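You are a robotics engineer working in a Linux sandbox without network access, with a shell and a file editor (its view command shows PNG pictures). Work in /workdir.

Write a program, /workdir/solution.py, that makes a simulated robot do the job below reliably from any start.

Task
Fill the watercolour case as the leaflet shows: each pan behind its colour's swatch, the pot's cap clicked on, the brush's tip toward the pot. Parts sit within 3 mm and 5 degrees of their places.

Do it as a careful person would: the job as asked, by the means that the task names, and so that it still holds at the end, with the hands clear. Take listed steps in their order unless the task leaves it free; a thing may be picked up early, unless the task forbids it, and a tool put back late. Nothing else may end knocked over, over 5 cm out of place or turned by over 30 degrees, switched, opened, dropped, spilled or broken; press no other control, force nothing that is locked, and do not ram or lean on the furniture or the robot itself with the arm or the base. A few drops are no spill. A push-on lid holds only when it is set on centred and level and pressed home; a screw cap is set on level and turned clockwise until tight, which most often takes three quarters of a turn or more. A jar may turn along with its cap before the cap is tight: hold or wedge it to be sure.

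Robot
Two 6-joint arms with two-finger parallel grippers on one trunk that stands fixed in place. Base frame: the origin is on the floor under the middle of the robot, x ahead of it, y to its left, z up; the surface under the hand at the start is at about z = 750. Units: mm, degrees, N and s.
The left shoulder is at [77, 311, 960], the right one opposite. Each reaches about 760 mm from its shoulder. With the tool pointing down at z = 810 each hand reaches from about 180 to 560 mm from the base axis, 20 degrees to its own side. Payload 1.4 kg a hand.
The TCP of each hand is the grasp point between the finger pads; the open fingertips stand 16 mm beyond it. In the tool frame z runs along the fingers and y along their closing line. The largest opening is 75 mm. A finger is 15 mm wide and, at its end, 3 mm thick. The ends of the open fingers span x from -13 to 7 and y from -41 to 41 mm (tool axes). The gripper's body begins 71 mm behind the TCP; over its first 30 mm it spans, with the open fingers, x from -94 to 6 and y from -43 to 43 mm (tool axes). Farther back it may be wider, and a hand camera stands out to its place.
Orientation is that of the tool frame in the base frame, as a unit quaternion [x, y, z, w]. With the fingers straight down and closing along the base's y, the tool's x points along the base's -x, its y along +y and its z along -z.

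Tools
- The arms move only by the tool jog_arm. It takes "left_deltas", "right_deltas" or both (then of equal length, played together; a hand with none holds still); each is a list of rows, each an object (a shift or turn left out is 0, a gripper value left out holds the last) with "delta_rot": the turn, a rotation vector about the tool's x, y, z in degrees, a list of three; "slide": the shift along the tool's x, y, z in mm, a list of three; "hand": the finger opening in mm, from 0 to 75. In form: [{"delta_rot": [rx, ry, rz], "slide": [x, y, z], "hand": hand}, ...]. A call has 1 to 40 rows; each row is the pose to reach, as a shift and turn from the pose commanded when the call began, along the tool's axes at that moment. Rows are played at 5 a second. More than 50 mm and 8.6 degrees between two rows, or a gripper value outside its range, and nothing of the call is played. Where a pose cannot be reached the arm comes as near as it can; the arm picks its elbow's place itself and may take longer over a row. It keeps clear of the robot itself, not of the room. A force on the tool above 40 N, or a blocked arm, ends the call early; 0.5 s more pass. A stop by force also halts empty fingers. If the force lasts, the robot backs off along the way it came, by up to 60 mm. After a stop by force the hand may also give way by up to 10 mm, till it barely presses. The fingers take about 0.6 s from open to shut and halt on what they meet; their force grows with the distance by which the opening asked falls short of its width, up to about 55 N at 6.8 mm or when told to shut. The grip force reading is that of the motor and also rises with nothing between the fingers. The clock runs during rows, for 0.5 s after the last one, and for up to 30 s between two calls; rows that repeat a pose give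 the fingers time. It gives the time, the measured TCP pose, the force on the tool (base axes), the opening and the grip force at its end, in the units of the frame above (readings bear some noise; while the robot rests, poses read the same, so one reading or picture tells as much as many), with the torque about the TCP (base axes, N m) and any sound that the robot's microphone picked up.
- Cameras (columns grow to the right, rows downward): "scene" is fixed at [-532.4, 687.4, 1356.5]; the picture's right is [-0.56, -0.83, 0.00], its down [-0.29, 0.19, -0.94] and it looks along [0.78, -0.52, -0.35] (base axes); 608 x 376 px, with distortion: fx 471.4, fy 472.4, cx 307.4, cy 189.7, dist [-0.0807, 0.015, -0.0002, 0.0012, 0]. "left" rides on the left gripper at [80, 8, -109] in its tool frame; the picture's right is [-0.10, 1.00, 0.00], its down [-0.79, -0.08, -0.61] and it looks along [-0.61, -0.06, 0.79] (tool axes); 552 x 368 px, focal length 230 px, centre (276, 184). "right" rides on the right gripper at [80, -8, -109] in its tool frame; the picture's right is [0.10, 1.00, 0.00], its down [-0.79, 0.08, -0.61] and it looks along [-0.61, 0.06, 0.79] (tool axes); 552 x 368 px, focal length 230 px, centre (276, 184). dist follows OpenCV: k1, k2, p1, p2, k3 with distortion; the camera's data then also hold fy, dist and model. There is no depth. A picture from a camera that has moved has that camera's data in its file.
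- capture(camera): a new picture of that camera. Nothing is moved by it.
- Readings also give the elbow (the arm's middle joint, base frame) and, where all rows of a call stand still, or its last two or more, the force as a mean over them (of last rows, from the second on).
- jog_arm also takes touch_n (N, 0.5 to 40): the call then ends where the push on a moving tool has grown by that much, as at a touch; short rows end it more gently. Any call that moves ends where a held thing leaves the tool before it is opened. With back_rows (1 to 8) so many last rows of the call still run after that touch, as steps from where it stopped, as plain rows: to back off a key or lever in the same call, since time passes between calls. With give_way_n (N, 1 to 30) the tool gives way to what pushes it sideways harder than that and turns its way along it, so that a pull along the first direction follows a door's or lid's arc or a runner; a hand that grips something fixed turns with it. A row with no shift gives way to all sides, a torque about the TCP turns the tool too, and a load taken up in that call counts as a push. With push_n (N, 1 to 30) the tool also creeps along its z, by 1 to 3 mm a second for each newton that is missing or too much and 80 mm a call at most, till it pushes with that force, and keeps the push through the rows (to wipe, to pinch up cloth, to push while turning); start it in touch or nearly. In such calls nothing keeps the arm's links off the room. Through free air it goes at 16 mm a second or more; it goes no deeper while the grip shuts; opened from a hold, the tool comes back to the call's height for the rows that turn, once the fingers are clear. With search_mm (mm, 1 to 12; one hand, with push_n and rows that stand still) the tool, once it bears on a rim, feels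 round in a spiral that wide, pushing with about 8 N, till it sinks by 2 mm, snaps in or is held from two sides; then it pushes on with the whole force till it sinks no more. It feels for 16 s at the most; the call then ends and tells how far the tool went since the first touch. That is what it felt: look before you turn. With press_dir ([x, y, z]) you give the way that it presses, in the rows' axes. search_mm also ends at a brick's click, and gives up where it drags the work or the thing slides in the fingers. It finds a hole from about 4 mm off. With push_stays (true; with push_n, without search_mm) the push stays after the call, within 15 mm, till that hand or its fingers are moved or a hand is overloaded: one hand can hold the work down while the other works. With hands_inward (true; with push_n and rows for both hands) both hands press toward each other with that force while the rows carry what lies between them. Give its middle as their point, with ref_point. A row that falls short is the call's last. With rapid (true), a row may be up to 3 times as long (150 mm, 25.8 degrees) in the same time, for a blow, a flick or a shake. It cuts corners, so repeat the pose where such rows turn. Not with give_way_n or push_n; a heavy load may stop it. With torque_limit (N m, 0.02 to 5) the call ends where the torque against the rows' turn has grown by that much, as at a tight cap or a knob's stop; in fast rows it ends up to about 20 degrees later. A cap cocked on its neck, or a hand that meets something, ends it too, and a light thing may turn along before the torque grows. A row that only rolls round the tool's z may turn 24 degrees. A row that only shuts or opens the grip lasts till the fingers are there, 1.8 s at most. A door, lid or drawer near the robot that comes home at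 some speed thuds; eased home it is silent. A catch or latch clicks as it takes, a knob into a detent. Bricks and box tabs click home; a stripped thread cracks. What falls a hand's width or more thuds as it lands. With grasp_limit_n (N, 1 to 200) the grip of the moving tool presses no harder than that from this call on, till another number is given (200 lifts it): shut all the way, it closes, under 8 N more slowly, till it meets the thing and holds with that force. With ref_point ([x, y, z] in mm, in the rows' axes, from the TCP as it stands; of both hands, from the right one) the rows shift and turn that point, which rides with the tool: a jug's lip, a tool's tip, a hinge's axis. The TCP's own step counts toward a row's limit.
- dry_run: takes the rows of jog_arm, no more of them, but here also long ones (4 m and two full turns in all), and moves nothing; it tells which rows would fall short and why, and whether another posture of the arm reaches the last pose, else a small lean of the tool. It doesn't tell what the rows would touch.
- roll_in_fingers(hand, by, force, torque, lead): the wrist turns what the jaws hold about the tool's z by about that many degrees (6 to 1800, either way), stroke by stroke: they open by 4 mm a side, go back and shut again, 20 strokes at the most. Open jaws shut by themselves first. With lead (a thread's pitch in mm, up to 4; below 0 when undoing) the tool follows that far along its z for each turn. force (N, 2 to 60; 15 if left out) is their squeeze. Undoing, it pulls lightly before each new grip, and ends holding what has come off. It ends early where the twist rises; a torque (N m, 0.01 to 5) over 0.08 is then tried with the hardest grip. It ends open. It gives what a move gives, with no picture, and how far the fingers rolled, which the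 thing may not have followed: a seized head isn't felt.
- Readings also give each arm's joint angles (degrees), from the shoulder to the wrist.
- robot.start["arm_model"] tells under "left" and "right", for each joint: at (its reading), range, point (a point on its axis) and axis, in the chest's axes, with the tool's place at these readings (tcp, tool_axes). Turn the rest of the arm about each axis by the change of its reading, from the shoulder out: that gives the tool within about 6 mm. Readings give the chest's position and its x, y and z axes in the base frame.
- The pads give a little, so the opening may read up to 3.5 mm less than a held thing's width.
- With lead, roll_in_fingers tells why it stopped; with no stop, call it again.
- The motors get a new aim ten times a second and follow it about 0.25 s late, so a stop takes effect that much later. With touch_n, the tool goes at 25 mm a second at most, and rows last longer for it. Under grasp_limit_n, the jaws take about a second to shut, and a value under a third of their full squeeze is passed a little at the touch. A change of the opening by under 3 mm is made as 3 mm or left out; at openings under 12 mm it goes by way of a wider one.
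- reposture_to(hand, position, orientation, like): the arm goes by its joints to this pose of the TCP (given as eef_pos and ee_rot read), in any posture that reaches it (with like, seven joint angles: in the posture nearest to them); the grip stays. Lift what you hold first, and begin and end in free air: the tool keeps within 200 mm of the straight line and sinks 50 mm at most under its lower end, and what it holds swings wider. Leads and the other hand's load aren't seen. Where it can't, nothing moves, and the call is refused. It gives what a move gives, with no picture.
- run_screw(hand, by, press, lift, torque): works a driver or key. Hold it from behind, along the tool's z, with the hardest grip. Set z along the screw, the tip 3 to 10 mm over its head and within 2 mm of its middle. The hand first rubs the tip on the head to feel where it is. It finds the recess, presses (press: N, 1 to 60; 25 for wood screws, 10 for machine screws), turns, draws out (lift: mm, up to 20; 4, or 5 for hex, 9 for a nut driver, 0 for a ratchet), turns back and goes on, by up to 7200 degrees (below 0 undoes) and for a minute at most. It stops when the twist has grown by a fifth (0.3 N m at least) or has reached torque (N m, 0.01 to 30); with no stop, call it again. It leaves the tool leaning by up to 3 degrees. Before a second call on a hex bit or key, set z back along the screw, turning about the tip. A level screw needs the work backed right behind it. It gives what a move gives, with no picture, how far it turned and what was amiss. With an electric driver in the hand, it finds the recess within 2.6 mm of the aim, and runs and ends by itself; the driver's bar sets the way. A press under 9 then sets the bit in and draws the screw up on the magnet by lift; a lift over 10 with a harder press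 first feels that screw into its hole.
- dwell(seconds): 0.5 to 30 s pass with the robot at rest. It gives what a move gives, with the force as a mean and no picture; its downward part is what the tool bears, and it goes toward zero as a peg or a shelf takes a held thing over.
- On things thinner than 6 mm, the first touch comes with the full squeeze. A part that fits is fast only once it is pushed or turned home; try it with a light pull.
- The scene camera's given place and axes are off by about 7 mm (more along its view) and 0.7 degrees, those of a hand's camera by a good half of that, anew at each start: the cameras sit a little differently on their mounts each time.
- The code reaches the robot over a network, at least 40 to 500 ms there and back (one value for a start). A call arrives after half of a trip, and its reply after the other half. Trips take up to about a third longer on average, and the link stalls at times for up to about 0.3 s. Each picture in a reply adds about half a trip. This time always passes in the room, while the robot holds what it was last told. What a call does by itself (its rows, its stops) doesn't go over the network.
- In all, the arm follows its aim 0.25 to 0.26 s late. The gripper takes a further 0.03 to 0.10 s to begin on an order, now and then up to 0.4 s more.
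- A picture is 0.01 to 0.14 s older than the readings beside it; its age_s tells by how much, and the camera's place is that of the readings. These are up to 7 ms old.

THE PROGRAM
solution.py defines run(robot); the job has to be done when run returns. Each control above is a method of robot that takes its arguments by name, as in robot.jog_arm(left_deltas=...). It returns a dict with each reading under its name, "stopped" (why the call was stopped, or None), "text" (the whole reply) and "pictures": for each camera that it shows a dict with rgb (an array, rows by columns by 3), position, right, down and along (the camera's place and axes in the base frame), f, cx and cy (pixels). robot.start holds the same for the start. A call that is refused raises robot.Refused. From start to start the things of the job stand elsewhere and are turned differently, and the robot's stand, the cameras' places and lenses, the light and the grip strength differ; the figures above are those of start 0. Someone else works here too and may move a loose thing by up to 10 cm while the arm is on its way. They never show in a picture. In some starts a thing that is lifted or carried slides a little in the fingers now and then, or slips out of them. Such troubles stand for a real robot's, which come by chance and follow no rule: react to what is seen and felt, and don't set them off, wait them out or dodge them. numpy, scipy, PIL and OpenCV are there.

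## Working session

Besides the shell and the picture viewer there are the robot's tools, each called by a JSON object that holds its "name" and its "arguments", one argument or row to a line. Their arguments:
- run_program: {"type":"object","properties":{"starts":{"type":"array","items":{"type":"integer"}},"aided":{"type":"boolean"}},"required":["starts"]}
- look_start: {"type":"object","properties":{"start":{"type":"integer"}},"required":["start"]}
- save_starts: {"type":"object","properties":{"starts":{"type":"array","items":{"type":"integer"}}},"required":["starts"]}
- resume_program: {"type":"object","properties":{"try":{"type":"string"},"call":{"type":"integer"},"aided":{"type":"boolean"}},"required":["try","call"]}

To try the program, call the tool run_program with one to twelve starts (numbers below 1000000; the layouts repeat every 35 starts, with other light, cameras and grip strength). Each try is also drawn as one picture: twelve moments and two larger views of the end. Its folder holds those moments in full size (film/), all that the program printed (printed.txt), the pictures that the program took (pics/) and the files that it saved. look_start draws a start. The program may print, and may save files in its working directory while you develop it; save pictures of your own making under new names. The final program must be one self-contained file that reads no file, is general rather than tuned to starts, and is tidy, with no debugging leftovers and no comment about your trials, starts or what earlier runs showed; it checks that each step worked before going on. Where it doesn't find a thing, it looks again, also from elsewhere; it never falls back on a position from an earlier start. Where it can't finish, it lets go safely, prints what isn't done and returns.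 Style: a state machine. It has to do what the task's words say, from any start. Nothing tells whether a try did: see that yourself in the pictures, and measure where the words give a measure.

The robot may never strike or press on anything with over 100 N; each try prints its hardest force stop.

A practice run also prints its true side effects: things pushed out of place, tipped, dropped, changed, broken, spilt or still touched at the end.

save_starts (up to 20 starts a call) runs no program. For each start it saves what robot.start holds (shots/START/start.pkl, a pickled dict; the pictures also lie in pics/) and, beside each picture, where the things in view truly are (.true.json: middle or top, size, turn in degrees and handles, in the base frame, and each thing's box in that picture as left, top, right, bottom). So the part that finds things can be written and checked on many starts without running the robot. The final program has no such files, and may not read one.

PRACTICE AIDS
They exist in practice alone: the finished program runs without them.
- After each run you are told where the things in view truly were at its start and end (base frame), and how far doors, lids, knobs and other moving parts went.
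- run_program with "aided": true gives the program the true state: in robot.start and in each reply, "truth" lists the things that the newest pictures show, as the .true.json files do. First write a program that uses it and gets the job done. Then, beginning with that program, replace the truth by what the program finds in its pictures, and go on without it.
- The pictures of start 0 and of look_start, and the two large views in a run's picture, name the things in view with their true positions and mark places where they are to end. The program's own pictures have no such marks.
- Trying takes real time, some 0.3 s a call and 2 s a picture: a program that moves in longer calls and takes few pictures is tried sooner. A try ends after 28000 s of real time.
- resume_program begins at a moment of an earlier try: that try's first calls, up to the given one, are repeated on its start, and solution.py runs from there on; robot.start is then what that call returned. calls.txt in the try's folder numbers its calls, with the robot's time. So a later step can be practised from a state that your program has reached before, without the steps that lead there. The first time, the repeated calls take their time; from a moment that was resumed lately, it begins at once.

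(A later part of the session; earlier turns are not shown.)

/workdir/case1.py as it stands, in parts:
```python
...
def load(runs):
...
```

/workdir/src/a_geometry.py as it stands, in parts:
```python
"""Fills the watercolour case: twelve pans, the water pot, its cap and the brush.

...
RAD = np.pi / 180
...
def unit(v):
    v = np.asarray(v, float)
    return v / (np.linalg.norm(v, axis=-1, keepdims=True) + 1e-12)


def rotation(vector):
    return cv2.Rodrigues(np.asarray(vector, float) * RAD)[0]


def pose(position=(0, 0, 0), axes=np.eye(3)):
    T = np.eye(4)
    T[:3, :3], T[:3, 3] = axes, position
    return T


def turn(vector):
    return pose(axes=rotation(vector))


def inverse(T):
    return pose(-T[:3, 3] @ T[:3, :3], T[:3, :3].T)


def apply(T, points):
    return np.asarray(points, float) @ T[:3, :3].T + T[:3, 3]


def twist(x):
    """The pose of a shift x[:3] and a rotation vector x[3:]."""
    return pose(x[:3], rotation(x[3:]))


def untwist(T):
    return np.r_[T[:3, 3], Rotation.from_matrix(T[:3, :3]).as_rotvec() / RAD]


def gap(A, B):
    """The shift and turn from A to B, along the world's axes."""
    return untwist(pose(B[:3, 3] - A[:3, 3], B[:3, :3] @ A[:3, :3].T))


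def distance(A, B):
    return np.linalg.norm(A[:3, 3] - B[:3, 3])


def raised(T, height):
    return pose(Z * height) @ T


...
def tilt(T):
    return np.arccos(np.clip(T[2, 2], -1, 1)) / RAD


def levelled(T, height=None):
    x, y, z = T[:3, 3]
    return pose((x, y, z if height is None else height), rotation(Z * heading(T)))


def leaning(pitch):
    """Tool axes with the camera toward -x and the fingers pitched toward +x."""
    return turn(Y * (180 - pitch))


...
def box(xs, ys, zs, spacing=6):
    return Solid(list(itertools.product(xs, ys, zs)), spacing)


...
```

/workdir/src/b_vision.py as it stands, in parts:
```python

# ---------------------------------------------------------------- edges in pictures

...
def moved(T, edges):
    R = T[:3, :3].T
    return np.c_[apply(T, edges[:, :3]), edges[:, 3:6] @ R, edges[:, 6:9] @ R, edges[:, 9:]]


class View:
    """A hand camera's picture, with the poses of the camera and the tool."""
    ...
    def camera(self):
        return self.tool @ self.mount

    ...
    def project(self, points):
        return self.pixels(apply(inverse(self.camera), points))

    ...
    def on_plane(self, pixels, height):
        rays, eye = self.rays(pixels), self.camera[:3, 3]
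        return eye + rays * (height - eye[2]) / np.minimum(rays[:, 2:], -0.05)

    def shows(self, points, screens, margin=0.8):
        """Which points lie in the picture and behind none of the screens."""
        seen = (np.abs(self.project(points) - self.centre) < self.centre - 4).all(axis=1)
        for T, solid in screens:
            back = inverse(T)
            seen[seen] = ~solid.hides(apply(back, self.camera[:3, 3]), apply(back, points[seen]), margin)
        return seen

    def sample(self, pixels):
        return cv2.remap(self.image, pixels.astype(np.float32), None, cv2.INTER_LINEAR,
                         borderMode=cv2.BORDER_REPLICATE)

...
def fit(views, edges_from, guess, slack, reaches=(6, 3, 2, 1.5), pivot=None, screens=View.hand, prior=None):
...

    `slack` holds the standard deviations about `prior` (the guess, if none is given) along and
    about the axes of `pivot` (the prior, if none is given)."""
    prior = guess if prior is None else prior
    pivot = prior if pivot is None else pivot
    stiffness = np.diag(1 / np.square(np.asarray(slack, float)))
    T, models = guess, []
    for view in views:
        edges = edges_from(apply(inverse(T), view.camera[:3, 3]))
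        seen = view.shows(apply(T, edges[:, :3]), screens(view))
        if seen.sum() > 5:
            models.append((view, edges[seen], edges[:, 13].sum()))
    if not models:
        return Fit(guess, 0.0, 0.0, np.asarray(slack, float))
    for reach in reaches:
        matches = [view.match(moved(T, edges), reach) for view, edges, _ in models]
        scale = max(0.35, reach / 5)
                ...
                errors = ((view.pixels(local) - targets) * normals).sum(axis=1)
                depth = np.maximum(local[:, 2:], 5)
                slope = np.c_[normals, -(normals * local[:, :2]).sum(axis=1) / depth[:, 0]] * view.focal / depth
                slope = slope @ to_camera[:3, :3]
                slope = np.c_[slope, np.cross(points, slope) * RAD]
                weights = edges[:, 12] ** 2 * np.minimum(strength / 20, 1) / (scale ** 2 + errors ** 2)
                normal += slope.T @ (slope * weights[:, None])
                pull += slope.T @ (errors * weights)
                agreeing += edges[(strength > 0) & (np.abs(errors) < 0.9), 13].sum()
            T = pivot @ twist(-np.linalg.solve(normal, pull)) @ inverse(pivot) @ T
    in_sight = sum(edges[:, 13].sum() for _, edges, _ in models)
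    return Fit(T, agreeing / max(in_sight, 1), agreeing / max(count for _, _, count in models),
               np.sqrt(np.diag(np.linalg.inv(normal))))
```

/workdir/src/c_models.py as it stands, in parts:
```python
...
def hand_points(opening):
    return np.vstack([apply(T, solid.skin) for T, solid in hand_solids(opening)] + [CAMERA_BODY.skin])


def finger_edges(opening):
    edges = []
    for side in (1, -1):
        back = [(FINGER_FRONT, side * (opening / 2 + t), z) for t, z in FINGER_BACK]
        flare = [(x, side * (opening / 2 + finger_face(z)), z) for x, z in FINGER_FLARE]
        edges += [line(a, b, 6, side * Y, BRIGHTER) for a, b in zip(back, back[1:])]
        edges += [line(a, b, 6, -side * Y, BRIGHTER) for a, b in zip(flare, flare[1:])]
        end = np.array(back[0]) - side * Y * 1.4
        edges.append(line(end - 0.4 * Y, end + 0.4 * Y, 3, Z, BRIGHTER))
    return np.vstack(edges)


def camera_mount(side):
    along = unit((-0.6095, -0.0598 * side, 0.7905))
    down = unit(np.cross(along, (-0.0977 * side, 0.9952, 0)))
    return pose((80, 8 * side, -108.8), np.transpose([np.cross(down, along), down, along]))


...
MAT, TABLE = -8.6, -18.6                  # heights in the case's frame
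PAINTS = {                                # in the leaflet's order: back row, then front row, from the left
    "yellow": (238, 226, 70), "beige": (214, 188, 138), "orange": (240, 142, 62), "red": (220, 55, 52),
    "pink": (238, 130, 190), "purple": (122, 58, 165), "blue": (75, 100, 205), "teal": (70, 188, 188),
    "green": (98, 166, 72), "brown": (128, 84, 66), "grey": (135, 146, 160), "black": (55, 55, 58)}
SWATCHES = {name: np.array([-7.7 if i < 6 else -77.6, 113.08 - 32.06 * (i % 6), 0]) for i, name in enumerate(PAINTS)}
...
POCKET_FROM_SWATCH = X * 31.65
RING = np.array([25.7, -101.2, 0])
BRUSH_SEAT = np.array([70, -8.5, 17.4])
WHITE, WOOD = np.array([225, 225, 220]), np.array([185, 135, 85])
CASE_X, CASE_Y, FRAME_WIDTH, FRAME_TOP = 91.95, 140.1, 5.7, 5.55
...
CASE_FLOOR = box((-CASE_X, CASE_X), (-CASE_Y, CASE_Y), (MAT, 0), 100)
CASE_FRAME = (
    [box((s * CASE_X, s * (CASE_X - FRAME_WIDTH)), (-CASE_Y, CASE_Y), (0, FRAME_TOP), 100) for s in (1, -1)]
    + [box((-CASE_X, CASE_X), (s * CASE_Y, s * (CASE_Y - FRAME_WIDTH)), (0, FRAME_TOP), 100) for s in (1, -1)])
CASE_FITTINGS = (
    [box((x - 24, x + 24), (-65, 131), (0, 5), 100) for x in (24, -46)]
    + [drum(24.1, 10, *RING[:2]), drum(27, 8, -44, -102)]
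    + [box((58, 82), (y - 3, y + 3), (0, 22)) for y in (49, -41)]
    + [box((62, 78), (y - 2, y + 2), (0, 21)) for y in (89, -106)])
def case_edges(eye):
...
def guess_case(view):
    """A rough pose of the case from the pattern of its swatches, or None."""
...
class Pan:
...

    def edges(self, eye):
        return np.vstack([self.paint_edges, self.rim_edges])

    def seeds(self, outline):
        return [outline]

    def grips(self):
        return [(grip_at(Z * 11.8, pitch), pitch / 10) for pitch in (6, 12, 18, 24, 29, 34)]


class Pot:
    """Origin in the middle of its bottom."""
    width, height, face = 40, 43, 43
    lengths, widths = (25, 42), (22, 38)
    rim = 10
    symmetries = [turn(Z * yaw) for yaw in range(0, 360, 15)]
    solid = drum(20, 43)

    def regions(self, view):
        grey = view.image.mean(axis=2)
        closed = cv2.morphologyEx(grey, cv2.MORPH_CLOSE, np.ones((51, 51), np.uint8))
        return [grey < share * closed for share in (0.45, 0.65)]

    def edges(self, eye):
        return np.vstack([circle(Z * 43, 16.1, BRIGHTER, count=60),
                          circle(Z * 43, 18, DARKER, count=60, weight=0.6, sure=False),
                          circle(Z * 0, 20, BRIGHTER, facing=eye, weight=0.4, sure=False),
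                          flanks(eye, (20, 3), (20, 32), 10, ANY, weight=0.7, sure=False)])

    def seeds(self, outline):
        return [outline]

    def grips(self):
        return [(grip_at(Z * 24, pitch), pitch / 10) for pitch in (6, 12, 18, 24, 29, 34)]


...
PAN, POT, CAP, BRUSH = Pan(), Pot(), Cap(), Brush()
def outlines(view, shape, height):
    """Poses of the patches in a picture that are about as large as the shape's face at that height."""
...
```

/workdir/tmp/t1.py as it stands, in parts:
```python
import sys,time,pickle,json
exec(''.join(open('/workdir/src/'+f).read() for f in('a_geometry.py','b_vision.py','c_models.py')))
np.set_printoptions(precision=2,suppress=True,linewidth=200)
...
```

```bash
cd /workdir/src && python - <<'E'
s=open('b_vision.py').read()
s=s.replace('edges = edges_from(apply(inverse(T), view.camera[:3, 3]))','edges = edges_from(view, apply(inverse(T), view.camera[:3, 3]))')
s=s.replace('np.abs(errors) < 0.9','np.abs(errors) < 0.7')
open('b_vision.py','w').write(s)
s=open('c_models.py').read()
s=s.replace('def edges(self, eye):','def edges(self, view, eye):')
s=s.replace('def finger_edges(opening):\n    edges = []','def finger_edges(view, eye):\n    edges, opening = [], view.opening')
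s=s.replace("    rim = 5\n","    rim, lies_at, squeeze = 5, (0,), 20\n").replace("    rim = 10\n    symmetries = [turn","    rim, lies_at, squeeze = 10, (0,), 25\n    symmetries = [turn").replace("    rim = 10\n    symmetries = Pot","    rim, lies_at, squeeze = 10, (0,), 25\n    symmetries = Pot").replace("    rim = 6\n","    rim, lies_at, squeeze = 6, (5.6, 18), 40\n    stands = [box((x - 3, x + 3), (-12, 12), (-18, 4.5)) for x in (-57.5, 32.5)]\n")
s=s.replace("WHITE, WOOD =","GROUND = [box((-127, 300), (-500, 500), (TABLE, MAT), 1000), box((-600, 600), (-900, 900), (TABLE - 50, TABLE), 1000)]\nWHITE, WOOD =")
open('c_models.py','w').write(s)
E
cat > d_arm.py <<'E'


# ---------------------------------------------------------------- an arm

class Trouble(Exception):
    """A step did not go as planned."""


class Arm:
    """An arm's motion in the world's frame. Its readings are off, so it carries a model
    of their errors (joint offsets and a shift of its base), fitted to sightings of the case."""

    JOINTS = [0, 1, 3, 4, 5, 6]
    STRAIGHTEST_ELBOW = 22
    ERROR_SPREAD = np.array([6, 3, 3, 3, 3, 3, 25, 25, 25])
    SIGHTING_SPREAD = np.array([0.8, 0.8, 0.8, 0.2, 0.2, 0.2])

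    def __init__(self, robot, name):
        self.robot, self.name, self.side = robot, name, 1 if name == "left" else -1
        model = robot.start["arm_model"][name]
        chest = pose(robot.start["chest position"], np.transpose(robot.start["chest axes"]))
        self.zero, self.limits, points, axes = (np.array(model[key], float)[self.JOINTS]
                                                for key in ("at", "range", "point", "axis"))
        self.limits[2, 0] = self.STRAIGHTEST_ELBOW
        self.points, self.axes = apply(chest, points), unit(axes @ chest[:3, :3].T)
        self.tool_at_zero = twist(untwist(chest @ pose(model["tcp"], np.transpose(model["tool_axes"]))))
        self.mount = camera_mount(self.side)
        self.error, self.trim, self.sightings = np.zeros(9), np.eye(4), []
        self.parked = True
        self.take_readings(robot.start)

    def chain(self, joints):
        """The tool's pose at these joint angles, and its Jacobian."""
        T, points, axes = np.eye(4), [], []
        for point, axis, angle in zip(self.points, self.axes, joints - self.zero):
            points.append(T[:3, :3] @ point + T[:3, 3])
            axes.append(T[:3, :3] @ axis)
            R = rotation(axis * angle)
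            T = T @ pose(point - R @ point, R)
        T = T @ self.tool_at_zero
        return T, np.vstack([np.cross(axes, T[:3, 3] - points).T * RAD, np.transpose(axes)])

    def invert(self, T, joints):
        weights, last = np.array([1, 1, 1, 4, 4, 4]), np.inf
        for _ in range(40):
            reached, jacobian = self.chain(joints)
            miss, A = gap(reached, T) * weights, jacobian * weights[:, None]
            size = np.linalg.norm(miss)
            if size < 0.02 or abs(last - size) < 0.002 * size:
                break
            step = np.linalg.solve(A.T @ A + 0.02 * np.eye(6), A.T @ miss)
            joints, last = joints + step * min(1, 25 / np.abs(step).max()), size
            joints[2] = max(joints[2], self.STRAIGHTEST_ELBOW - 5)
        return joints, size < 0.3

    def predict(self, joints):
        return pose(self.error[6:]) @ self.chain(joints + self.error[:6])[0]

    @property
    def tool(self):
        return self.trim @ self.predict(self.joints)

    def solve(self, T):
        """The joint readings for a pose of the tool, and how many degrees they have to spare."""
        T = pose(-self.error[6:]) @ inverse(self.trim) @ T
        if np.linalg.norm(apply(T, (-44, 0, -180)) - self.points[1]) > 620:
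            return self.joints, -np.inf
        joints, reached = self.invert(T, np.array([20, 50, 70, 50, 90, 0.0]))
        joints = joints - self.error[:6]
        spare = np.minimum(joints - self.limits[:, 0], self.limits[:, 1] - joints)
        spare[2] /= 3
        return joints, spare.min() if reached else -np.inf

    def sighted(self, tool, exact):
        """Takes in where the tool was seen to be."""
        if exact:
            self.sightings = [(joints, T) for joints, T in self.sightings if np.abs(joints - self.joints).max() > 4]
            self.sightings.append((self.joints, tool))
            for _ in range(3):
                rows, misses = [np.diag(1 / self.ERROR_SPREAD)], [-self.error / self.ERROR_SPREAD]
                for joints, T in self.sightings:
                    jacobian = np.c_[self.chain(joints + self.error[:6])[1], np.eye(6, 3)]
                    rows.append(jacobian / self.SIGHTING_SPREAD[:, None])
                    misses.append(gap(self.predict(joints), T) / self.SIGHTING_SPREAD)
                self.error = self.error + np.linalg.lstsq(np.vstack(rows), np.concatenate(misses), rcond=None)[0]
        self.trim = tool @ inverse(self.predict(self.joints))

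    def take_readings(self, reply):
        name = self.name
        self.reading = pose(reply[name + "_eef_pos"], Rotation.from_quat(reply[name + "_ee_rot"]).as_matrix())
        self.joints = self.invert(self.reading, np.array(reply[name + "_joint angles"], float)[self.JOINTS])[0]
        self.opening = reply[name + "_grip_width"]

    def jog(self, rows, **options):
        reply = self.robot.jog_arm(**{self.name + "_deltas": rows}, **options)
        self.take_readings(reply)
        if reply["stopped"]:
            raise Trouble(reply["stopped"])
        return reply

    def follow(self, stops, pace, opening=None):
        """Goes through poses given as the arm reads them, by at most `pace` a row."""
        poses = [self.reading]
        for stop in stops:
            last, step = poses[-1], untwist(inverse(poses[-1]) @ stop)
            count = 1 + int(max(np.linalg.norm(step[:3]) / pace, np.linalg.norm(step[3:]) / 7))
            poses += [last @ twist(step * (k + 1) / count) for k in range(count)]
        poses += poses[-1:] * 2
        hand = {} if opening is None else {"hand": float(opening)}
        for first in range(0, len(poses) - 1, 24):
            steps = [untwist(inverse(poses[first]) @ T) for T in poses[first + 1:first + 25]]
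            self.jog([{"slide": step[:3].tolist(), "delta_rot": step[3:].tolist(), **hand} for step in steps])

    def joints_for(self, T):
        joints, spare = self.solve(T)
        if spare < -1:
            raise Trouble("out of reach")
        return joints

    def move(self, T, pace=10, opening=None):
        """A short, straight move."""
        self.follow([self.chain(self.joints_for(T))[0]], pace, opening)

    def lift(self, height, pace=10):
        """Goes straight up, as far as the arm reaches."""
        for share in (1, 0.7, 0.4):
            if self.solve(raised(self.tool, share * height))[1] > -1:
                return self.move(raised(self.tool, share * height), pace)
        self.move(self.tool @ pose(-Z * height), pace)

    def travel(self, T, headroom, pace, opening=None):
        """A long move. `headroom` tells by how much a pose on the way has to be raised."""
        self.trim, self.parked = np.eye(4), False
        start, joints = self.tool, self.joints_for(T)
        count = 2 + int(max(distance(start, T) / 20, np.abs(joints - self.joints).max() / 5))
        shares = np.linspace(0, 1, count)
        route = [self.joints + share * (joints - self.joints) for share in shares]
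        poses = [self.predict(joints) for joints in route]
        rises = np.array([start[2, 3] + share * (T[2, 3] - start[2, 3]) - P[2, 3] for share, P in zip(shares, poses)])
        extra = np.pad([headroom(raised(P, rise)) for P, rise in zip(poses, rises)], 1)
        rises += np.max([extra[:-2], extra[1:-1], extra[2:]], axis=0)
        stops = [raised(self.chain(joints)[0], rise) for joints, rise in zip(route, rises)]
        self.follow(stops + [self.chain(joints)[0]], pace, opening)

    def open(self, opening):
        self.jog([{"hand": float(opening)}] * 2)

    def shut(self, force):
        self.jog([{"hand": 0.0}] * 3, grasp_limit_n=force)

    def capture(self):
        return View(self.robot.capture(camera=self.name)["pictures"][self.name], self.tool, self.mount, self.opening)

    def measure_mount(self):
        """Finds where the camera sits on the hand, from the fingers' outlines."""
        views = []
        for opening in (14, 40, 75):
            self.open(opening)
            views.append(self.capture())
        tool = views[0].tool
        for view in views:
            view.tool = tool
        result = fit(views, finger_edges, tool, (4, 4, 4, 0.3, 0.3, 0.3), (20, 14, 8, 4, 3, 2), screens=lambda view: [])
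        if result.quality > 0.5:
            self.mount = inverse(result.pose) @ tool @ self.mount
        return result.quality > 0.5
E
cat > e_world.py <<'E'


# ---------------------------------------------------------------- what is known of the scene

Place = namedtuple("Place", "name shape seat")
PLACES = [Place(name + " pan", PAN, pose(SWATCHES[name] + POCKET_FROM_SWATCH)) for name in PAINTS] + [
    Place("water pot", POT, pose(RING)),
    Place("pot cap", CAP, pose(RING + Z * 36)),
    Place("brush", BRUSH, pose(BRUSH_SEAT, rotation(Z * -90)))]

LYING = (10, 10, 0.6, 0.3, 0.3, 10)       # slack of a part that lies on a known level
UPRIGHT = (10, 10, 10, 0.5, 0.5, 10)      # ... on any level
ASKEW = (5, 5, 5, 12, 12, 10)             # ... anyhow
IN_HAND = (3, 0.5, 3, 1, 5, 1)            # ... between the fingers, along the tool's axes


class Thing:
    def __init__(self, shape, T):
        self.shape, self.pose = shape, T
        self.place = None                 # where it is seated
        self.askew = False                # it lies on something else than the mat or the table
        self.colours = []


def paint_colour(view, T):
    """A pan's paint as a share of its white rim's brightness, and how uneven the paint is."""
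    grid = apply(T, list(itertools.product(np.linspace(-14, 14, 9), np.linspace(-8, 8, 5), [18])))
    grid = grid[view.shows(grid, view.hand(), 0)]
    if len(grid) < 10:
        return None, np.inf
    paint = view.sample(view.project(grid)[None])[0]
    across = [(x, side * y, 18) for x in np.linspace(-16, 16, 9) for side in (1, -1) for y in np.linspace(11.5, 14, 6)]
    rim = view.sample(view.project(apply(T, across)).reshape(-1, 6, 2)).max(axis=1)
    white = np.percentile(rim.mean(axis=1), 70)
    middle = np.median(paint, axis=0)
    return middle / white, np.percentile(np.abs(paint - middle).max(axis=1), 90) / white


def colour_costs(colours):
    """How badly a pan's colour samples go with each paint. Glare adds white to a sample."""
    paints, costs = np.array(list(PAINTS.values())) / 225, []
    for colour in colours:
        glare = np.linspace(0, 0.8, 17)[:, None, None]
        misses = colour - (paints + glare * (1 - paints))
        brightness = misses.mean(axis=2)
        hue = np.square(misses - brightness[..., None]).sum(axis=2)
        costs.append(np.log1p((hue / 0.06 ** 2 + (brightness / 0.12) ** 2 + 4 * glare[..., 0]).min(axis=0) / 2))
    return np.mean(costs, axis=0)


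class World:
    def __init__(self):
        self.case = None
        self.things = []
        self.stands = []
        self.held, self.hold = None, None     # the part in the fingers, and its pose in the tool's frame

    def height(self, level):
        return self.case[2, 3] + level

    def over_case(self, T, margin=0):
        x, y, _ = apply(inverse(self.case), T[:3, 3])
        return abs(x) < CASE_X + margin and abs(y) < CASE_Y + margin

    def seated(self, place):
        return next((thing for thing in self.things if thing.place is place), None)

    def parts(self, skip=None):
        return [(thing.pose, thing.shape.solid) for thing in self.things if thing not in (skip, self.held)]

    def obstacles(self, skip=None):
        fixed = GROUND + [CASE_FLOOR] + CASE_FRAME + CASE_FITTINGS
        return [(self.case, solid) for solid in fixed] + self.stands + self.parts(skip)

    def clearance(self, tool, opening, skip):
        points = apply(tool, hand_points(opening))
        points = points[points[:, 2] < self.height(70)]
        return min(solid.clearance(apply(inverse(T), points)).min() for T, solid in self.obstacles(skip))

    def headroom(self, tool):
        """By how much the hand and its load have to rise to pass over all things."""
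        if self.case is None:
            return 0
        points, rise = apply(tool, hand_points(45)), 0
        if self.held:
            points = np.vstack([points, apply(tool @ self.hold, self.held.shape.solid.skin)])
        for T, solid in self.obstacles():
            local, top = apply(inverse(T), points)[:, :2], apply(T, solid.corners)[:, 2].max()
            low, high = solid.corners[:, :2].min(axis=0) - 10, solid.corners[:, :2].max(axis=0) + 10
            rise = (top + 6 - points[((local > low) & (local < high)).all(axis=1), 2]).max(initial=rise)
        return rise

    def fit_case(self, view, guess, slack):
        shift = guess @ inverse(guess if self.case is None else self.case)
        seated = [thing for thing in self.things if thing.place and thing.shape is PAN]
        screens = [(guess, solid) for solid in CASE_FITTINGS] + [(shift @ T, solid) for T, solid in self.parts()]
        if self.held:
            screens.append((view.tool @ self.hold, self.held.shape.solid))

        def edges(view, eye):
            return np.vstack([case_edges(eye)] + [moved(inverse(self.case) @ thing.pose, PAN.paint_edges[::2])
                                                  for thing in seated])

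        return fit([view], edges, guess, slack, (8, 4, 2, 1.5), view.tool, lambda view: view.hand() + screens)

    def anchor(self, arm, view):
        """Corrects the view's and the arm's pose by the case; tells whether enough of it shows."""
        practised = len(arm.sightings) >= 4
        result = self.fit_case(view, self.case, (2, 2, 2, 0.5, 0.5, 0.5)) if practised else None
        if result is None or result.quality < 0.55:
            guess = guess_case(view)
            result = guess is not None and tilt(guess) < 15 and self.fit_case(view, guess, (30, 30, 30, 5, 5, 5))
            if not result or result.quality < 0.65 or result.support < 0.2:
                return False
            if self.case is None:
                self.case = levelled(result.pose)
            elif practised and (np.abs(gap(self.case, result.pose)) > (8, 8, np.inf, np.inf, np.inf, 2.5)).any():
                self.shift_case(levelled(result.pose, self.height(0)))
        elif result.support < 0.06:
            return False
        view.tool = self.case @ inverse(result.pose) @ view.tool
        arm.sighted(view.tool, exact=(result.spread < (0.3, 0.3, 0.3, 0.1, 0.1, 0.1)).all())
        return True

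    def shift_case(self, case):
        for thing in self.things:
            if thing.place:
                thing.pose = case @ inverse(self.case) @ thing.pose
        self.case = case

    def settle(self, view, shape, guess):
        """Fits a part that lies upright, on the mat or the table where its size agrees with that."""
        free = fit([view], shape.edges, guess, UPRIGHT)
        heights = np.array([self.height(level + lift) for level in (MAT, TABLE) for lift in shape.lies_at])
        height = heights[np.abs(heights - free.pose[2, 3]).argmin()]
        if free.quality < 0.5 or self.over_case(free.pose, 5):
            return free, True
        face = view.project(apply(free.pose, Z * shape.face))[None]
        guess = levelled(pose(view.on_plane(face, height + shape.face)[0], free.pose[:3, :3]), height)
        level = fit([view], shape.edges, guess, LYING, (3, 2, 1.5))
        return (level, False) if level.quality > free.quality - 0.15 else (free, True)

    def notice(self, view):
        """Takes in all loose parts that a picture shows."""
        for shape in (PAN, POT, CAP, BRUSH):
            for outline in outlines(view, shape, self.height(MAT + shape.lies_at[-1] + shape.face)):
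                if distance(outline, view.camera) > 380:
                    continue
                result, askew = max((self.settle(view, shape, seed) for seed in shape.seeds(outline)),
                                    key=lambda found: found[0].quality * found[0].support)
                if result.quality > shape.least_quality and result.support > 0.6 and not askew:
                    self.record(view, shape, result.pose)

    def record(self, view, shape, T):
        colour, unevenness = paint_colour(view, T) if shape is PAN else (None, 0)
        if unevenness > 0.15:
            return
        thing = next((t for t in self.things if t.shape is shape and (shape is not PAN or distance(t.pose, T) < 18)), None)
        if thing is None:
            thing = Thing(shape, T)
            self.things.append(thing)
        if not thing.place:
            thing.pose = T
            thing.colours.append(colour)
        if shape is BRUSH and T[2, 3] > self.height(MAT + 12):
            self.stands = [(T, solid) for solid in BRUSH.stands]

    def thing_for(self, place):
        """The loose part that belongs in a place, if it is known."""
        loose = [thing for thing in self.things if thing.shape is place.shape and not thing.place]
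        if place.shape is not PAN or not loose:
            return loose[0] if loose else None
        empty = [k for k in range(len(PAINTS)) if not self.seated(PLACES[k])]
        costs = np.transpose([colour_costs(thing.colours)[empty] for thing in loose])
        _, choices = linear_sum_assignment(np.c_[costs, np.full((len(empty),) * 2, 2.5)])
        choice = choices[[PLACES[k].name for k in empty].index(place.name)]
        return loose[choice] if choice < len(loose) else None
E
cat > f_job.py <<'E'


# ---------------------------------------------------------------- the job

class State(enum.Enum):
    SURVEY = enum.auto()      # calibrate the arms, find the case and the parts
    CHOOSE = enum.auto()      # take up the leaflet's next step
    SEARCH = enum.auto()      # look for a part that is not where it was
    PLAN = enum.auto()        # choose arm, grip and destination
    PICK = enum.auto()
    PUT = enum.auto()
    CHECK = enum.auto()       # see where the part has come to lie
    PRESS = enum.auto()       # click the cap on
    RECOVER = enum.auto()
    FINISH = enum.auto()
    DONE = enum.auto()


Plan = namedtuple("Plan", "cost arm grip pick_stance opening put_stance spare")

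HOVER = 27                    # height of a carried part above the case's floor
BACK_OFF = pose(-Z * 45)
MOST_TRIES = 7


class Job:
    def __init__(self, robot):
        self.arms = [Arm(robot, "left"), Arm(robot, "right")]
        self.arm = self.arms[0]
        self.world = World()
        self.place = self.thing = self.plan = None
        self.tries = dict.fromkeys((place.name for place in PLACES), 0)
        self.clicked = False

    def run(self):
        state = State.SURVEY
        while state is not State.DONE:
            state = self.step(state)

    def step(self, state):
        try:
            return getattr(self, state.name.lower())()
        except Trouble as trouble:
            print(f"{state.name.lower()}: {trouble}")
            return State.RECOVER

    # ---- looking and moving

    def look(self):
        view = self.arm.capture()
        view.anchored = self.world.anchor(self.arm, view)
        return view

    def travel(self, T, opening=None):
        self.arm.travel(T, self.world.headroom, 25 if self.world.held else 45, opening)

    def park(self):
        arm = self.arm
        if not arm.parked:
            self.travel(pose(arm.points[0] * (X + Y) + (230, arm.side * 90, 950)) @ leaning(0))
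            arm.parked = True

    def use(self, arm):
        if arm is not self.arm:
            self.park()
            self.arm = arm

    def aim(self, point, away, bearing):
        """Points the camera at a spot, from about that far and that way. Tells whether it could."""
        for swing, pitch in sorted(itertools.product((0, -20, 20, -40, 40), (10, 18, 26, 34, 42)),
                                   key=lambda option: abs(option[0]) + option[1]):
            T = pose(point) @ turn(Z * (bearing + swing)) @ leaning(pitch) @ pose(-Z * away)
            if self.arm.solve(T)[1] > 2:
                self.travel(T, 75)
                return True
        return False

    # ---- states

    def survey(self):
        for arm in self.arms:
            self.use(arm)
            if not self.find_case():
                return State.FINISH
            for x, y, away, bearing in ((-30, 60, 110, -45), (-20, 90, 100, 10), (-40, 240, 130, -35),
                                        (-40, 270, 120, 35), (70, 250, 120, 0)):
                if self.aim(apply(self.world.case, (x, arm.side * y, 0)), away, arm.side * bearing):
                    view = self.look()
                    if view.anchored or len(arm.sightings) >= 2:
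                        self.world.notice(view)
        return State.CHOOSE

    def find_case(self):
        arm, measured = self.arm, False
        for x, y in ((500, 20), (480, 180), (400, 0), (580, 120), (460, -120), (400, 300)):
            spot = (x, arm.side * y, 760) if self.world.case is None or measured else self.world.case[:3, 3]
            if self.aim(spot, 160, -arm.side * 15):
                measured = measured or arm.measure_mount()
                if measured and self.look().anchored:
                    return True
        return False

    def choose(self):
        for place in PLACES:
            if not self.world.seated(place) and self.tries[place.name] < MOST_TRIES:
                if place.shape is CAP and not self.world.seated(PLACES[-3]):
                    continue
                self.place, self.thing = place, self.world.thing_for(place)
                self.tries[place.name] += 1
                return State.PLAN if self.thing else State.SEARCH
        return State.FINISH

    def search(self):
        self.tries[self.place.name] = MOST_TRIES
        return State.CHOOSE

    def destination(self, spare):
        world, shape = self.world, self.place.shape
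        if spare:
            spot = apply(world.case, (-CASE_X - 80, 0, TABLE + shape.lies_at[0])) * (X + Z)
            return pose(spot, world.case[:3, :3] @ self.place.seat[:3, :3])
        if shape is CAP:
            return raised(world.seated(PLACES[-3]).pose, self.place.seat[2, 3])
        return world.case @ self.place.seat

    def stances(self, arm, T, grip, opening):
        """The ways in which an arm can have that grip on the part at pose T, the cheapest first."""
        options = []
        for stance in self.thing.shape.symmetries:
            tool = T @ stance @ grip
            spare = arm.solve(tool)[1]
            if spare > 2:
                spare = min(spare, arm.solve(raised(tool, max(15, self.world.height(HOVER) - T[2, 3])))[1])
            if spare > 2:
                room = self.world.clearance(tool, opening, self.thing)
                if room > -1.5:
                    lean = 180 - tilt(tool)
                    options.append((max(0, 9 - spare) / 4 + max(0, 3 - room) / 2 + lean / 60, stance))
        return min(options, key=lambda option: option[0], default=None)

    def best_plan(self, spare):
        thing, plans = self.thing, []
        for arm, (grip, cost) in itertools.product(self.arms, thing.shape.grips()):
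            put = self.stances(arm, self.destination(spare), grip, thing.shape.width)
            for play in (14, 8, 3) if put else ():
                pick = self.stances(arm, thing.pose, grip, thing.shape.width + play)
                if pick:
                    total = cost + pick[0] + put[0] + (14 - play) / 8
                    plans.append(Plan(total, arm, grip, pick[1], thing.shape.width + play, put[1], spare))
        return min(plans, key=lambda plan: plan.cost, default=None)

    def plan_(self):
        self.plan = self.best_plan(spare=False) or self.best_plan(spare=True)
        if self.plan is None:
            print(f"no way to take the {self.place.name}")
            self.tries[self.place.name] = MOST_TRIES
            return State.CHOOSE
        return State.PICK

    def grasp_pose(self):
        return self.thing.pose @ self.plan.pick_stance @ self.plan.grip

    def relocate(self, view):
        """Measures the part where it was last seen. Tells whether it is still there."""
        thing = self.thing
        result, thing.askew = self.world.settle(view, thing.shape, thing.pose)
        if result.quality < 0.6 or result.support < 0.3:
            return False
        thing.pose = result.pose
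        return True

    def pick(self):
        thing, plan, world = self.thing, self.plan, self.world
        self.use(plan.arm)
        arm = self.arm
        self.travel(self.grasp_pose() @ BACK_OFF, max(plan.opening, 40))
        if not self.relocate(self.look()):
            world.things.remove(thing)
            return State.SEARCH
        arm.move(self.grasp_pose() @ pose(-Z * 16), 20, plan.opening)
        for back in (0, 0, 0):
            if not self.relocate(self.look()):
                raise Trouble("the part is out of sight")
            miss = untwist(inverse(arm.tool) @ self.grasp_pose())
            if (np.abs(miss) < (2, 1.5, 1.2, 2, 3, 2)).all():
                break
            arm.move(self.grasp_pose())
        arm.shut(thing.shape.squeeze)
        if abs(arm.opening - thing.shape.width + 1) > 4:
            raise Trouble("the fingers closed on nothing")
        world.held, world.hold = thing, inverse(arm.tool) @ thing.pose @ plan.pick_stance
        world.hold[1, 3] = 0
        self.measure_hold(self.look())
        arm.lift(max(15, world.height(HOVER) - thing.pose[2, 3]))
        return State.PUT

    def measure_hold(self, view):
        world = self.world
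        result = fit([view], world.held.shape.edges, view.tool @ world.hold, IN_HAND, pivot=view.tool,
                     screens=lambda view: view.hand() if world.held.shape is BRUSH else [])
        if result.quality < 0.5:
            raise Trouble("the part does not show between the fingers")
        world.hold = inverse(view.tool) @ result.pose

    def miss(self, goal):
        self.measure_hold(self.look())
        return untwist(inverse(goal) @ self.arm.tool @ self.world.hold)

    def steer(self, goal, tolerance, rounds):
        """Moves the held part to a pose by sight. Tells whether it got there."""
        for _ in range(rounds):
            self.arm.move(goal @ inverse(self.world.hold), 8)
            if (np.abs(self.miss(goal)) < tolerance).all():
                return True
        return False

    def put(self):
        world, arm, shape = self.world, self.arm, self.thing.shape
        goal = self.destination(self.plan.spare) @ self.plan.put_stance
        above = raised(goal, max(shape.rim + 10, world.height(HOVER) - goal[2, 3]))
        self.travel(above @ inverse(world.hold))
        self.miss(above)
        if not self.plan.spare:
            self.steer(raised(goal, shape.rim + 2.5), (0.6, 0.6, 1.5, 2, 2, 1), 6)
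        self.steer(raised(goal, 1.2), (2, 2, 1.5, 4, 4, 3), 2)
        self.thing.pose = goal @ inverse(self.plan.put_stance)
        world.held = None
        arm.open(arm.opening + (3.2 if shape is PAN else 7))
        arm.lift(18, 6)
        arm.move(arm.tool @ pose(-Z * 20), 20, max(50, shape.width + 20))
        return State.CHECK

    def check(self):
        thing = self.thing
        view = self.look()
        if self.plan.spare:
            self.relocate(view)
            return State.CHOOSE
        result = fit([view], thing.shape.edges, thing.pose, LYING)
        thing.pose, thing.place = result.pose, self.place
        return State.PRESS if thing.shape is CAP else State.CHOOSE

    def press(self):
        return State.CHOOSE

    def recover(self):
        self.arm.open(self.arm.opening + 4 if self.arm.opening < 70 else 75)
        self.world.held = None
        self.arm.lift(30)
        return State.FINISH

    def finish(self):
        self.park()
        missing = [place.name for place in PLACES if not self.world.seated(place)]
        print("Not done: " + ", ".join(missing) if missing else "The case is filled.")
        return State.DONE


def run(robot):
    Job(robot).run()
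E
python - <<'E'
s=open('f_job.py').read()
s=s.replace('def plan_(self)','def plan(self)').replace('self.plan = self.best','self.way = self.best').replace('self.plan is None','self.way is None').replace('self.plan.','self.way.').replace('self.thing, self.plan, self.world','self.thing, self.way, self.world').replace('self.thing = self.plan = None','self.thing = self.way = None')
open('f_job.py','w').write(s)
s=open('c_models.py').read()
s=s.replace("    rim, lies_at, squeeze = 5, (0,), 20\n","    rim, lies_at, squeeze, least_quality = 5, (0,), 20, 0.88\n").replace("rim, lies_at, squeeze = 10, (0,), 25","rim, lies_at, squeeze, least_quality = 10, (0,), 25, 0.88").replace("rim, lies_at, squeeze = 6, (5.6, 18), 40","rim, lies_at, squeeze, least_quality = 6, (5.6, 18), 40, 0.7")
open('c_models.py','w').write(s)
E
cat > /workdir/src/z_dev.py <<'E'


# ======================= development only =======================
import pickle, sys, time, traceback
np.set_printoptions(precision=2, suppress=True, linewidth=220)
class Rec:
    def __init__(s, r): s.r, s.start, s.log, s.n = r, r.start, [], 0; s.Refused = getattr(r, 'Refused', Exception)
    def jog_arm(s, **k):
        o = s.r.jog_arm(**k); s.n += 1
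        s.log.append(('jog', k, {a: b for a, b in o.items() if a != 'pictures'}))
        ex = [l for l in o['text'].split('\n') if not l.startswith(('left_', 'right_', 'clock', 'chest', 'left joints', 'right joints'))]
        if ex or o['stopped']: print('   #%d t=%s' % (s.n, o['clock']), ex)
        return o
    def capture(s, **k):
        o = s.r.capture(**k); s.n += 1; p = dict(o['pictures'][k['camera']]); p['rgb'] = cv2.imencode('.png', p['rgb'])[1]
        s.log.append(('cap', k, dict(pic=p, truth=o.get('truth'))))
        return o
R_ = None; FITS = []; OPT = {}
def C_(j, T): return untwist(inverse(j.world.case) @ T) if j.world.case is not None else untwist(T)
def wrap(cls, name, after):
    f = getattr(cls, name)
    def g(self, *a, **k):
        o = f(self, *a, **k); after(self, o, *a, **k); return o
    setattr(cls, name, g)
_fit = fit
def fit(views, edges_from, guess, *a, **k):
    o = _fit(views, edges_from, guess, *a, **k); FITS.append((R_.n, edges_from, o, views if OPT.get('keep') else None, [v.camera for v in views])); return o
_step = Job.step
def step(self, state):
    t = time.process_time()
    if state.name != 'CHOOSE': print('==', state.name, self.place and self.place.name, '#%d' % R_.n)
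    o = _step(self, state)
    if state.name == 'SURVEY':
        for a in self.arms: print(a.name, 'err', a.error, 'n', len(a.sightings), 'mount', untwist(inverse(camera_mount(a.side)) @ a.mount))
        for p in PLACES:
            th = self.world.thing_for(p); print('  ', p.name, th and (C_(self, th.pose)[[0, 1, 2, 5]], len(th.colours), th.shape is PAN and colour_costs(th.colours)[PLACES.index(p)].round(2)))
        print('   things', len(self.world.things))
        if OPT.get('survey'): return State.DONE
    if state.name == 'PLAN' and self.way:
        w = self.way; print('   plan', w.arm.name, 'cost %.1f' % w.cost, 'pitch %.0f' % (180 - tilt(w.grip)), w.grip[:3, 3], 'open', w.opening, 'spare', w.spare, untwist(w.pick_stance)[3:], untwist(w.put_stance)[3:], 'cpu %.1f' % (time.process_time() - t))
    if state.name == 'CHECK': print('   check', untwist(inverse(self.destination(self.way.spare)) @ self.thing.pose), 'q%.2f' % FITS[-1][2].quality, '->', o.name)
    return o
Job.step = step
_anchor = World.anchor
def anchor(self, arm, view):
    t = view.tool; n = len(FITS); o = _anchor(self, arm, view); f = FITS[-1][2] if len(FITS) > n else None
    view.note = '#%d case %s' % (R_.n, ('%s q%.2f s%.2f' % (gap(t, view.tool).round(1), f.quality, f.support) if o else 'none' + (' q%.2f s%.2f' % (f.quality, f.support) if f else '')))
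    if OPT.get('looks') or not OPT.get('surveyed'): print('  ', view.note)
    OPT['view'] = view; return o
World.anchor = anchor
wrap(Job, 'survey', lambda s, o: OPT.update(surveyed=1))
wrap(Arm, 'measure_mount', lambda s, o: print('   mount q%.2f' % FITS[-1][2].quality))
wrap(Job, 'relocate', lambda s, o, v: print('  ', v.note, 'reloc', o, C_(s, s.thing.pose)[[0, 1, 2, 5]], 'q%.2f' % FITS[-1][2].quality, 'freez %.1f' % C_(s, FITS[-2][2].pose)[2], 'miss', untwist(inverse(s.arm.tool) @ s.grasp_pose()).round(1)))
wrap(Job, 'measure_hold', lambda s, o, v: print('  ', v.note, 'hold', untwist(inverse(s.way.grip @ s.world.hold)).round(1), 'q%.2f' % FITS[-1][2].quality, 'w', s.arm.opening, 'at', untwist(inverse(s.destination(s.way.spare) @ s.way.put_stance) @ v.tool @ s.world.hold).round(1)))
def run(robot):
    global R_
    R_ = Rec(robot); job = None
    try:
        job = OPT['job'] = Job(R_)
        for p in PLACES:
            if OPT.get('only') and not any(k in p.name for k in OPT['only']): job.tries[p.name] = 99
        job.run()
    except Exception: traceback.print_exc(file=sys.stdout)
    finally:
        if not OPT.get('replay'): pickle.dump((robot.start, R_.log), open('rec.pkl', 'wb'))
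        print('calls', R_.n, 'pics', sum(l[0] == 'cap' for l in R_.log), 'cpu %.0f' % time.process_time())
E
cat > /workdir/build.sh <<'E'
#!/bin/sh
# build.sh final | build.sh 'OPT.update(...)'
cd /workdir
cat src/a_geometry.py src/b_vision.py src/c_models.py src/d_arm.py src/e_world.py src/f_job.py > solution.py
if [ "$1" != final ]; then cat src/z_dev.py >> solution.py; echo "$1" >> solution.py; fi
python -m py_compile solution.py
E
chmod +x /workdir/build.sh; cd /workdir; ./build.sh 'OPT.update(only=["yellow","beige","orange","red"])'; cat > tmp/t2.py <<'E'
import pickle,time
exec(open('/workdir/solution.py').read())
class R: start=pickle.load(open('/workdir/shots/0/start.pkl','rb'))
j=Job(R); a=j.arms[0]; print(gap(a.tool,a.reading),a.joints,a.points, len(hand_points(30)))
for a in j.arms:
  for p,y,pi in(((500,a.side*100,780),0,20),((400,a.side*300,780),a.side*80,20),((400,a.side*300,780),-a.side*100,10),((600,0,780),0,30)):
    t=time.time(); T=pose(p)@turn(Z*y)@leaning(pi); q,s=a.solve(T); print(q,s,time.time()-t,np.linalg.norm(apply(T, (-44, 0, -180)) - a.points[1]))
E
OMP_NUM_THREADS=1 python tmp/t2.py
```

```text
[ 0.  0.  0. -0.  0. -0.] [-34.43   4.74  94.98  80.17  90.35 -34.29] [[  60.12  299.88  919.3 ]
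 [  76.62  311.17  960.2 ]
 [  94.33  323.26 1223.3 ]
 [ 302.09  465.18 1241.2 ]
 [ 334.9   487.67 1167.3 ]
 [ 302.19  465.58 1131.9 ]] 936
[25.21 49.12 80.83 31.83 98.38 23.89] 19.60933161971188 0.0013530254364013672 455.1319618092539
[  2.56  28.34 116.95  32.01 109.82  82.12] 19.348408850129346 0.001867532730102539 321.39597669606707
[  2.36  29.19 115.49  36.65  80.09 -97.73] 19.836400250076803 0.0020928382873535156 322.13964515219476
[ 31.19  86.46  17.    60.94 104.97  27.65] -inf 0.011566638946533203 564.912126591649
[25.27 49.18 80.75 31.84 98.38 23.89] 19.583789226888005 0.0013294219970703125 454.8409659526637
[  2.66  28.38 116.92  32.02 109.83  82.17] 19.35896956170738 0.0017895698547363281 321.2129119389626
[  2.45  29.26 115.41  36.66  80.08 -97.69] 19.86308640192993 0.002057790756225586 321.96477323257636
[ 31.24  85.98  17.    60.68 104.98  27.66] -inf 0.011446237564086914 564.5994365608173
```

{"name": "run_program", "arguments": {
  "starts": [0,4]
}}

```text
start 0: the program ran to its end; ended at 19 s after 12 calls; force stops 0; side effects: none; picture: runs/007_start0/film.png
truly, at the start (base frame, mm): yellow paint pan middle [520.0, -245.0, 769.0], turned -93.0 degrees; beige paint pan middle [440.0, 212.0, 769.0], turned -89.0 degrees; orange paint pan middle [440.0, -379.0, 769.0], turned -87.0 degrees; red paint pan middle [507.0, 270.0, 769.0], turned 134.0 degrees; pink paint pan middle [422.0, 150.0, 769.0], turned 41.0 degrees; purple paint pan middle [520.0, -312.0, 769.0], turned -82.0 degrees; blue paint pan middle [520.0, 212.0, 769.0], turned -94.0 degrees; teal paint pan middle [520.0, -379.0, 769.0], turned -92.0 degrees; green paint pan middle [440.0, -245.0, 769.0], turned -88.0 degrees; brown paint pan middle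 [520.0, 145.0, 769.0], turned -84.0 degrees; grey paint pan middle [440.0, -312.0, 769.0], turned -98.0 degrees; black paint pan middle [440.0, 279.0, 769.0], turned -99.0 degrees; water pot middle [610.0, -265.0, 782.0], turned -90.0 degrees; mop brush middle [620.0, 207.0, 778.0], turned 54.0 degrees; pot cap middle [610.0, -350.0, 767.0], turned -90.0 degrees; blue t-shirt middle [392.0, 741.0, 760.0], its own corners (two of the hem, then the upper outer ends) [[192.0, 892.0, 752.0], [215.0, 580.0, 752.0], [505.0, 529.0, 754.0], [489.0, 914.0, 751.0]], the middle of its top edge [500.0, 741.0, 752.0], 56% lying open
truly, at the end (base frame, mm): yellow paint pan middle [520.0, -245.0, 769.0], turned -93.0 degrees; beige paint pan middle [440.0, 212.0, 769.0], turned -89.0 degrees; orange paint pan middle [440.0, -379.0, 769.0], turned -87.0 degrees; red paint pan middle [507.0, 270.0, 769.0], turned 134.0 degrees; pink paint pan middle [422.0, 150.0, 769.0], turned 41.0 degrees; purple paint pan middle [520.0, -312.0, 769.0], turned -82.0 degrees; blue paint pan middle [520.0, 212.0, 769.0], turned -94.0 degrees; teal paint pan middle [520.0, -379.0, 769.0], turned -92.0 degrees; green paint pan middle [440.0, -245.0, 769.0], turned -88.0 degrees; brown paint pan middle [520.0, 145.0, 769.0], turned -84.0 degrees; grey paint pan middle [440.0, -312.0, 769.0], turned -98.0 degrees; black paint pan middle [440.0, 279.0, 769.0], turned -99.0 degrees; water pot middle [610.0, -265.0, 782.0], turned -90.0 degrees; mop brush middle [620.0, 207.0, 778.0], turned 54.0 degrees; pot cap middle [610.0, -350.0, 767.0], turned -90.0 degrees; blue t-shirt middle [392.0, 741.0, 760.0], its own corners (two of the hem, then the upper outer ends) [[192.0, 892.0, 752.0], [215.0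, 580.0, 752.0], [505.0, 529.0, 754.0], [489.0, 914.0, 751.0]], the middle of its top edge [500.0, 741.0, 752.0], 56% lying open
== SURVEY None #0
   mount q0.87
   #9 case [ 4.8 -9.9  9.6  4.2  2.1  0.1] q0.92 s0.81
survey: out of reach
left err [0. 0. 0. 0. 0. 0. 0. 0. 0.] n 0 mount [-0.03  0.16 -6.39 -0.11  0.31  0.52]
right err [0. 0. 0. 0. 0. 0. 0. 0. 0.] n 0 mount [0. 0. 0. 0. 0. 0.]
   yellow pan None
   beige pan None
   orange pan None
   red pan None
   pink pan None
   purple pan None
   blue pan None
   teal pan None
   green pan None
   brown pan None
   grey pan None
   black pan None
   water pot None
   pot cap None
   brush None
   things 0
== RECOVER None #9
== FINISH None #11
Not done: yellow pan, beige pan, orange pan, red pan, pink pan, purple pan, blue pan, teal pan, green pan, brown pan, grey pan, black pan, water pot, pot cap, brush
calls 12 pics 4 cpu 1

start 4: the program ran to its end; ended at 133 s after 92 calls; force stops 0; side effects: none; picture: runs/007_start4/film.png
truly, at the start (base frame, mm): yellow paint pan middle [506.0, -145.0, 769.0], turned -3.0 degrees; beige paint pan middle [440.0, 312.0, 769.0], turned -89.0 degrees; orange paint pan middle [440.0, -279.0, 769.0], turned -87.0 degrees; red paint pan middle [520.0, 379.0, 769.0], turned -83.0 degrees; pink paint pan middle [440.0, 245.0, 769.0], turned -100.0 degrees; purple paint pan middle [520.0, -212.0, 769.0], turned -82.0 degrees; blue paint pan middle [520.0, 312.0, 769.0], turned -94.0 degrees; teal paint pan middle [520.0, -279.0, 769.0], turned -92.0 degrees; green paint pan middle [453.0, -129.0, 769.0], turned 76.0 degrees; grey paint pan middle [440.0, -212.0, 769.0], turned -98.0 degrees; black paint pan middle [440.0, 379.0, 769.0], turned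 -99.0 degrees; water pot middle [610.0, -165.0, 782.0], turned -90.0 degrees; mop brush middle [620.0, 307.0, 778.0], turned 54.0 degrees; pot cap middle [610.0, -250.0, 767.0], turned -90.0 degrees; purple sea sketch middle [306.0, -375.0, 619.0], turned -90.0 degrees; blue t-shirt middle [392.0, 841.0, 760.0], its own corners (two of the hem, then the upper outer ends) [[192.0, 992.0, 752.0], [215.0, 680.0, 752.0], [505.0, 629.0, 754.0], [489.0, 1014.0, 751.0]], the middle of its top edge [500.0, 841.0, 752.0], 56% lying open
truly, at the end (base frame, mm): yellow paint pan middle [506.0, -145.0, 769.0], turned -3.0 degrees; beige paint pan middle [544.0, 131.0, 777.0], turned -90.0 degrees; orange paint pan middle [440.0, -279.0, 769.0], turned -87.0 degrees; red paint pan middle [544.0, 66.0, 777.0], turned -90.0 degrees; pink paint pan middle [440.0, 245.0, 769.0], turned -100.0 degrees; purple paint pan middle [520.0, -212.0, 769.0], turned -82.0 degrees; blue paint pan middle [520.0, 312.0, 769.0], turned -94.0 degrees; teal paint pan middle [520.0, -279.0, 769.0], turned -92.0 degrees; green paint pan middle [453.0, -129.0, 769.0], turned 76.0 degrees; brown paint pan middle [520.0, 245.0, 769.0], turned -84.0 degrees; grey paint pan middle [440.0, -212.0, 769.0], turned -98.0 degrees; black paint pan middle [440.0, 379.0, 769.0], turned -99.0 degrees; water pot middle [610.0, -165.0, 782.0], turned -90.0 degrees; mop brush middle [620.0, 307.0, 778.0], turned 46.0 degrees; pot cap middle [610.0, -250.0, 767.0], turned -90.0 degrees; purple sea sketch middle [306.0, -375.0, 619.0], turned -90.0 degrees
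0.2 -0.1] q0.91 s0.39 hold [-1.  -0.  -0.6  0.   1.6 -0. ] q0.87 w 26.2 at [0.2 0.2 7.6 0.1 0.2 0.4]
   #55 case [ 0.1  0.4 -0.  -0.1 -0.   0.1] q0.89 s0.37 hold [-0.7  0.1 -0.8  0.1  1.5  0.2] q0.87 w 26.2 at [-1.1  0.3  1.4  0.1  0.5  0.2]
== CHECK beige pan #58
   check [-0.87  0.34  0.72  0.01 -0.53 -0.11] q1.00 -> CHOOSE
== SEARCH orange pan #59
== PLAN red pan #59
   plan left cost 2.5 pitch 18 [-3.55  0.   26.94] open 41 spare False [0. 0. 0.] [0. 0. 0.] cpu 0.3
== PICK red pan #59
   #61 case none reloc True [ -1.83 329.48  -8.36   6.81] q1.00 freez -8.2 miss [ 0.6 -0.8 47.5  0.5 -0.4 -0.1]
   #63 case none reloc True [ -1.96 330.21  -8.5    6.95] q1.00 freez -8.5 miss [ 2.1  0.9 16.8 -0.2  0.2 -0.3]
   #65 case none reloc True [ -1.71 329.31  -8.6    6.86] q0.89 freez -8.8 miss [-0.1  0.5  0.2 -0.2 -0.1  0.2]
   #67 case none hold [-0.6 -0.1 -0.6 -0.4  0.6 -0.1] q1.00 w 26.2 at [-24.5 312.4  -8.3   0.5  -1.2   7. ]
== PUT red pan #68
   #70 case [-1.3  0.9 -1.9  0.1  0.2 -0. ] q0.90 s0.44 hold [-0.7 -0.1 -0.6 -0.4  0.5 -0.1] q1.00 w 26.2 at [ 1.2 -0.6 25.8  0.   0.3 -0.3]
   #72 case [ 0.1 -0.2  0.6  0.1 -0.1 -0. ] q0.89 s0.44 hold [-0.3 -0.1 -0.9 -0.3  0.2  0.2] q1.00 w 26.2 at [-2.5  1.5  8.1 -0.1  0.3 -0.2]
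   #74 case [ 0.8  1.4  0.1 -0.1 -0.1  0.1] q0.89 s0.43 hold [-0.  -0.  -0.8 -0.1 -0.2 -0. ] q1.00 w 26.2 at [ 1.3  0.4  9.4 -0.3  0.1  0.5]
   #76 case [ 0.3  0.8 -0.2  0.   0.1  0.1] q0.89 s0.43 hold [-0.2 -0.  -1.  -0.1  0.3  0.1] q1.00 w 26.2 at [-0.5  1.5  5.2 -0.  -0.3 -0.1]
   #78 case [ 0.3 -0.5  1.1 -0.1 -0.1  0.1] q0.89 s0.43 hold [-0.3  0.  -0.8 -0.1  0.1 -0. ] q0.94 w 26.2 at [ 1.4  0.2 10.   0.   0.1  0. ]
   #80 case [-0.2  0.4 -0.9  0.1  0.   0. ] q0.90 s0.44 hold [-0.8  0.1 -0.6  0.1  0.6 -0. ] q1.00 w 26.2 at [-0.6  0.1  4.8 -0.  -0.  -0.1]
   #82 case [-0.2  0.3 -0.5  0.1  0.1 -0. ] q0.90 s0.44 hold [-0.6  0.  -0.7 -0.1  0.4 -0.1] q1.00 w 26.2 at [-0.5 -0.2  7.2  0.2  0.1 -0. ]
   #84 case [-0.3 -1.   0.7 -0.  -0.1 -0. ] q0.89 s0.43 hold [-0.4 -0.  -0.9 -0.2  0.5 -0.2] q1.00 w 26.2 at [-1.3 -0.3  3.9  0.3 -0.2  0.3]
   #86 case [-0.7 -1.5 -0.1 -0.  -0.  -0.3] q0.89 s0.43 hold [ 0.1 -0.1 -0.7 -0.2 -0.   0.2] q1.00 w 26.2 at [-1.8 -0.1  1.6  0.3  0.4 -0.6]
== CHECK red pan #89
   check [-1.1  -2.13  3.76 -0.11 -0.56 -0.13] q1.00 -> CHOOSE
== FINISH red pan #90
Not done: yellow pan, orange pan, pink pan, purple pan, blue pan, teal pan, green pan, brown pan, grey pan, black pan, water pot, pot cap, brush
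calls 92 pics 40 cpu 6
```

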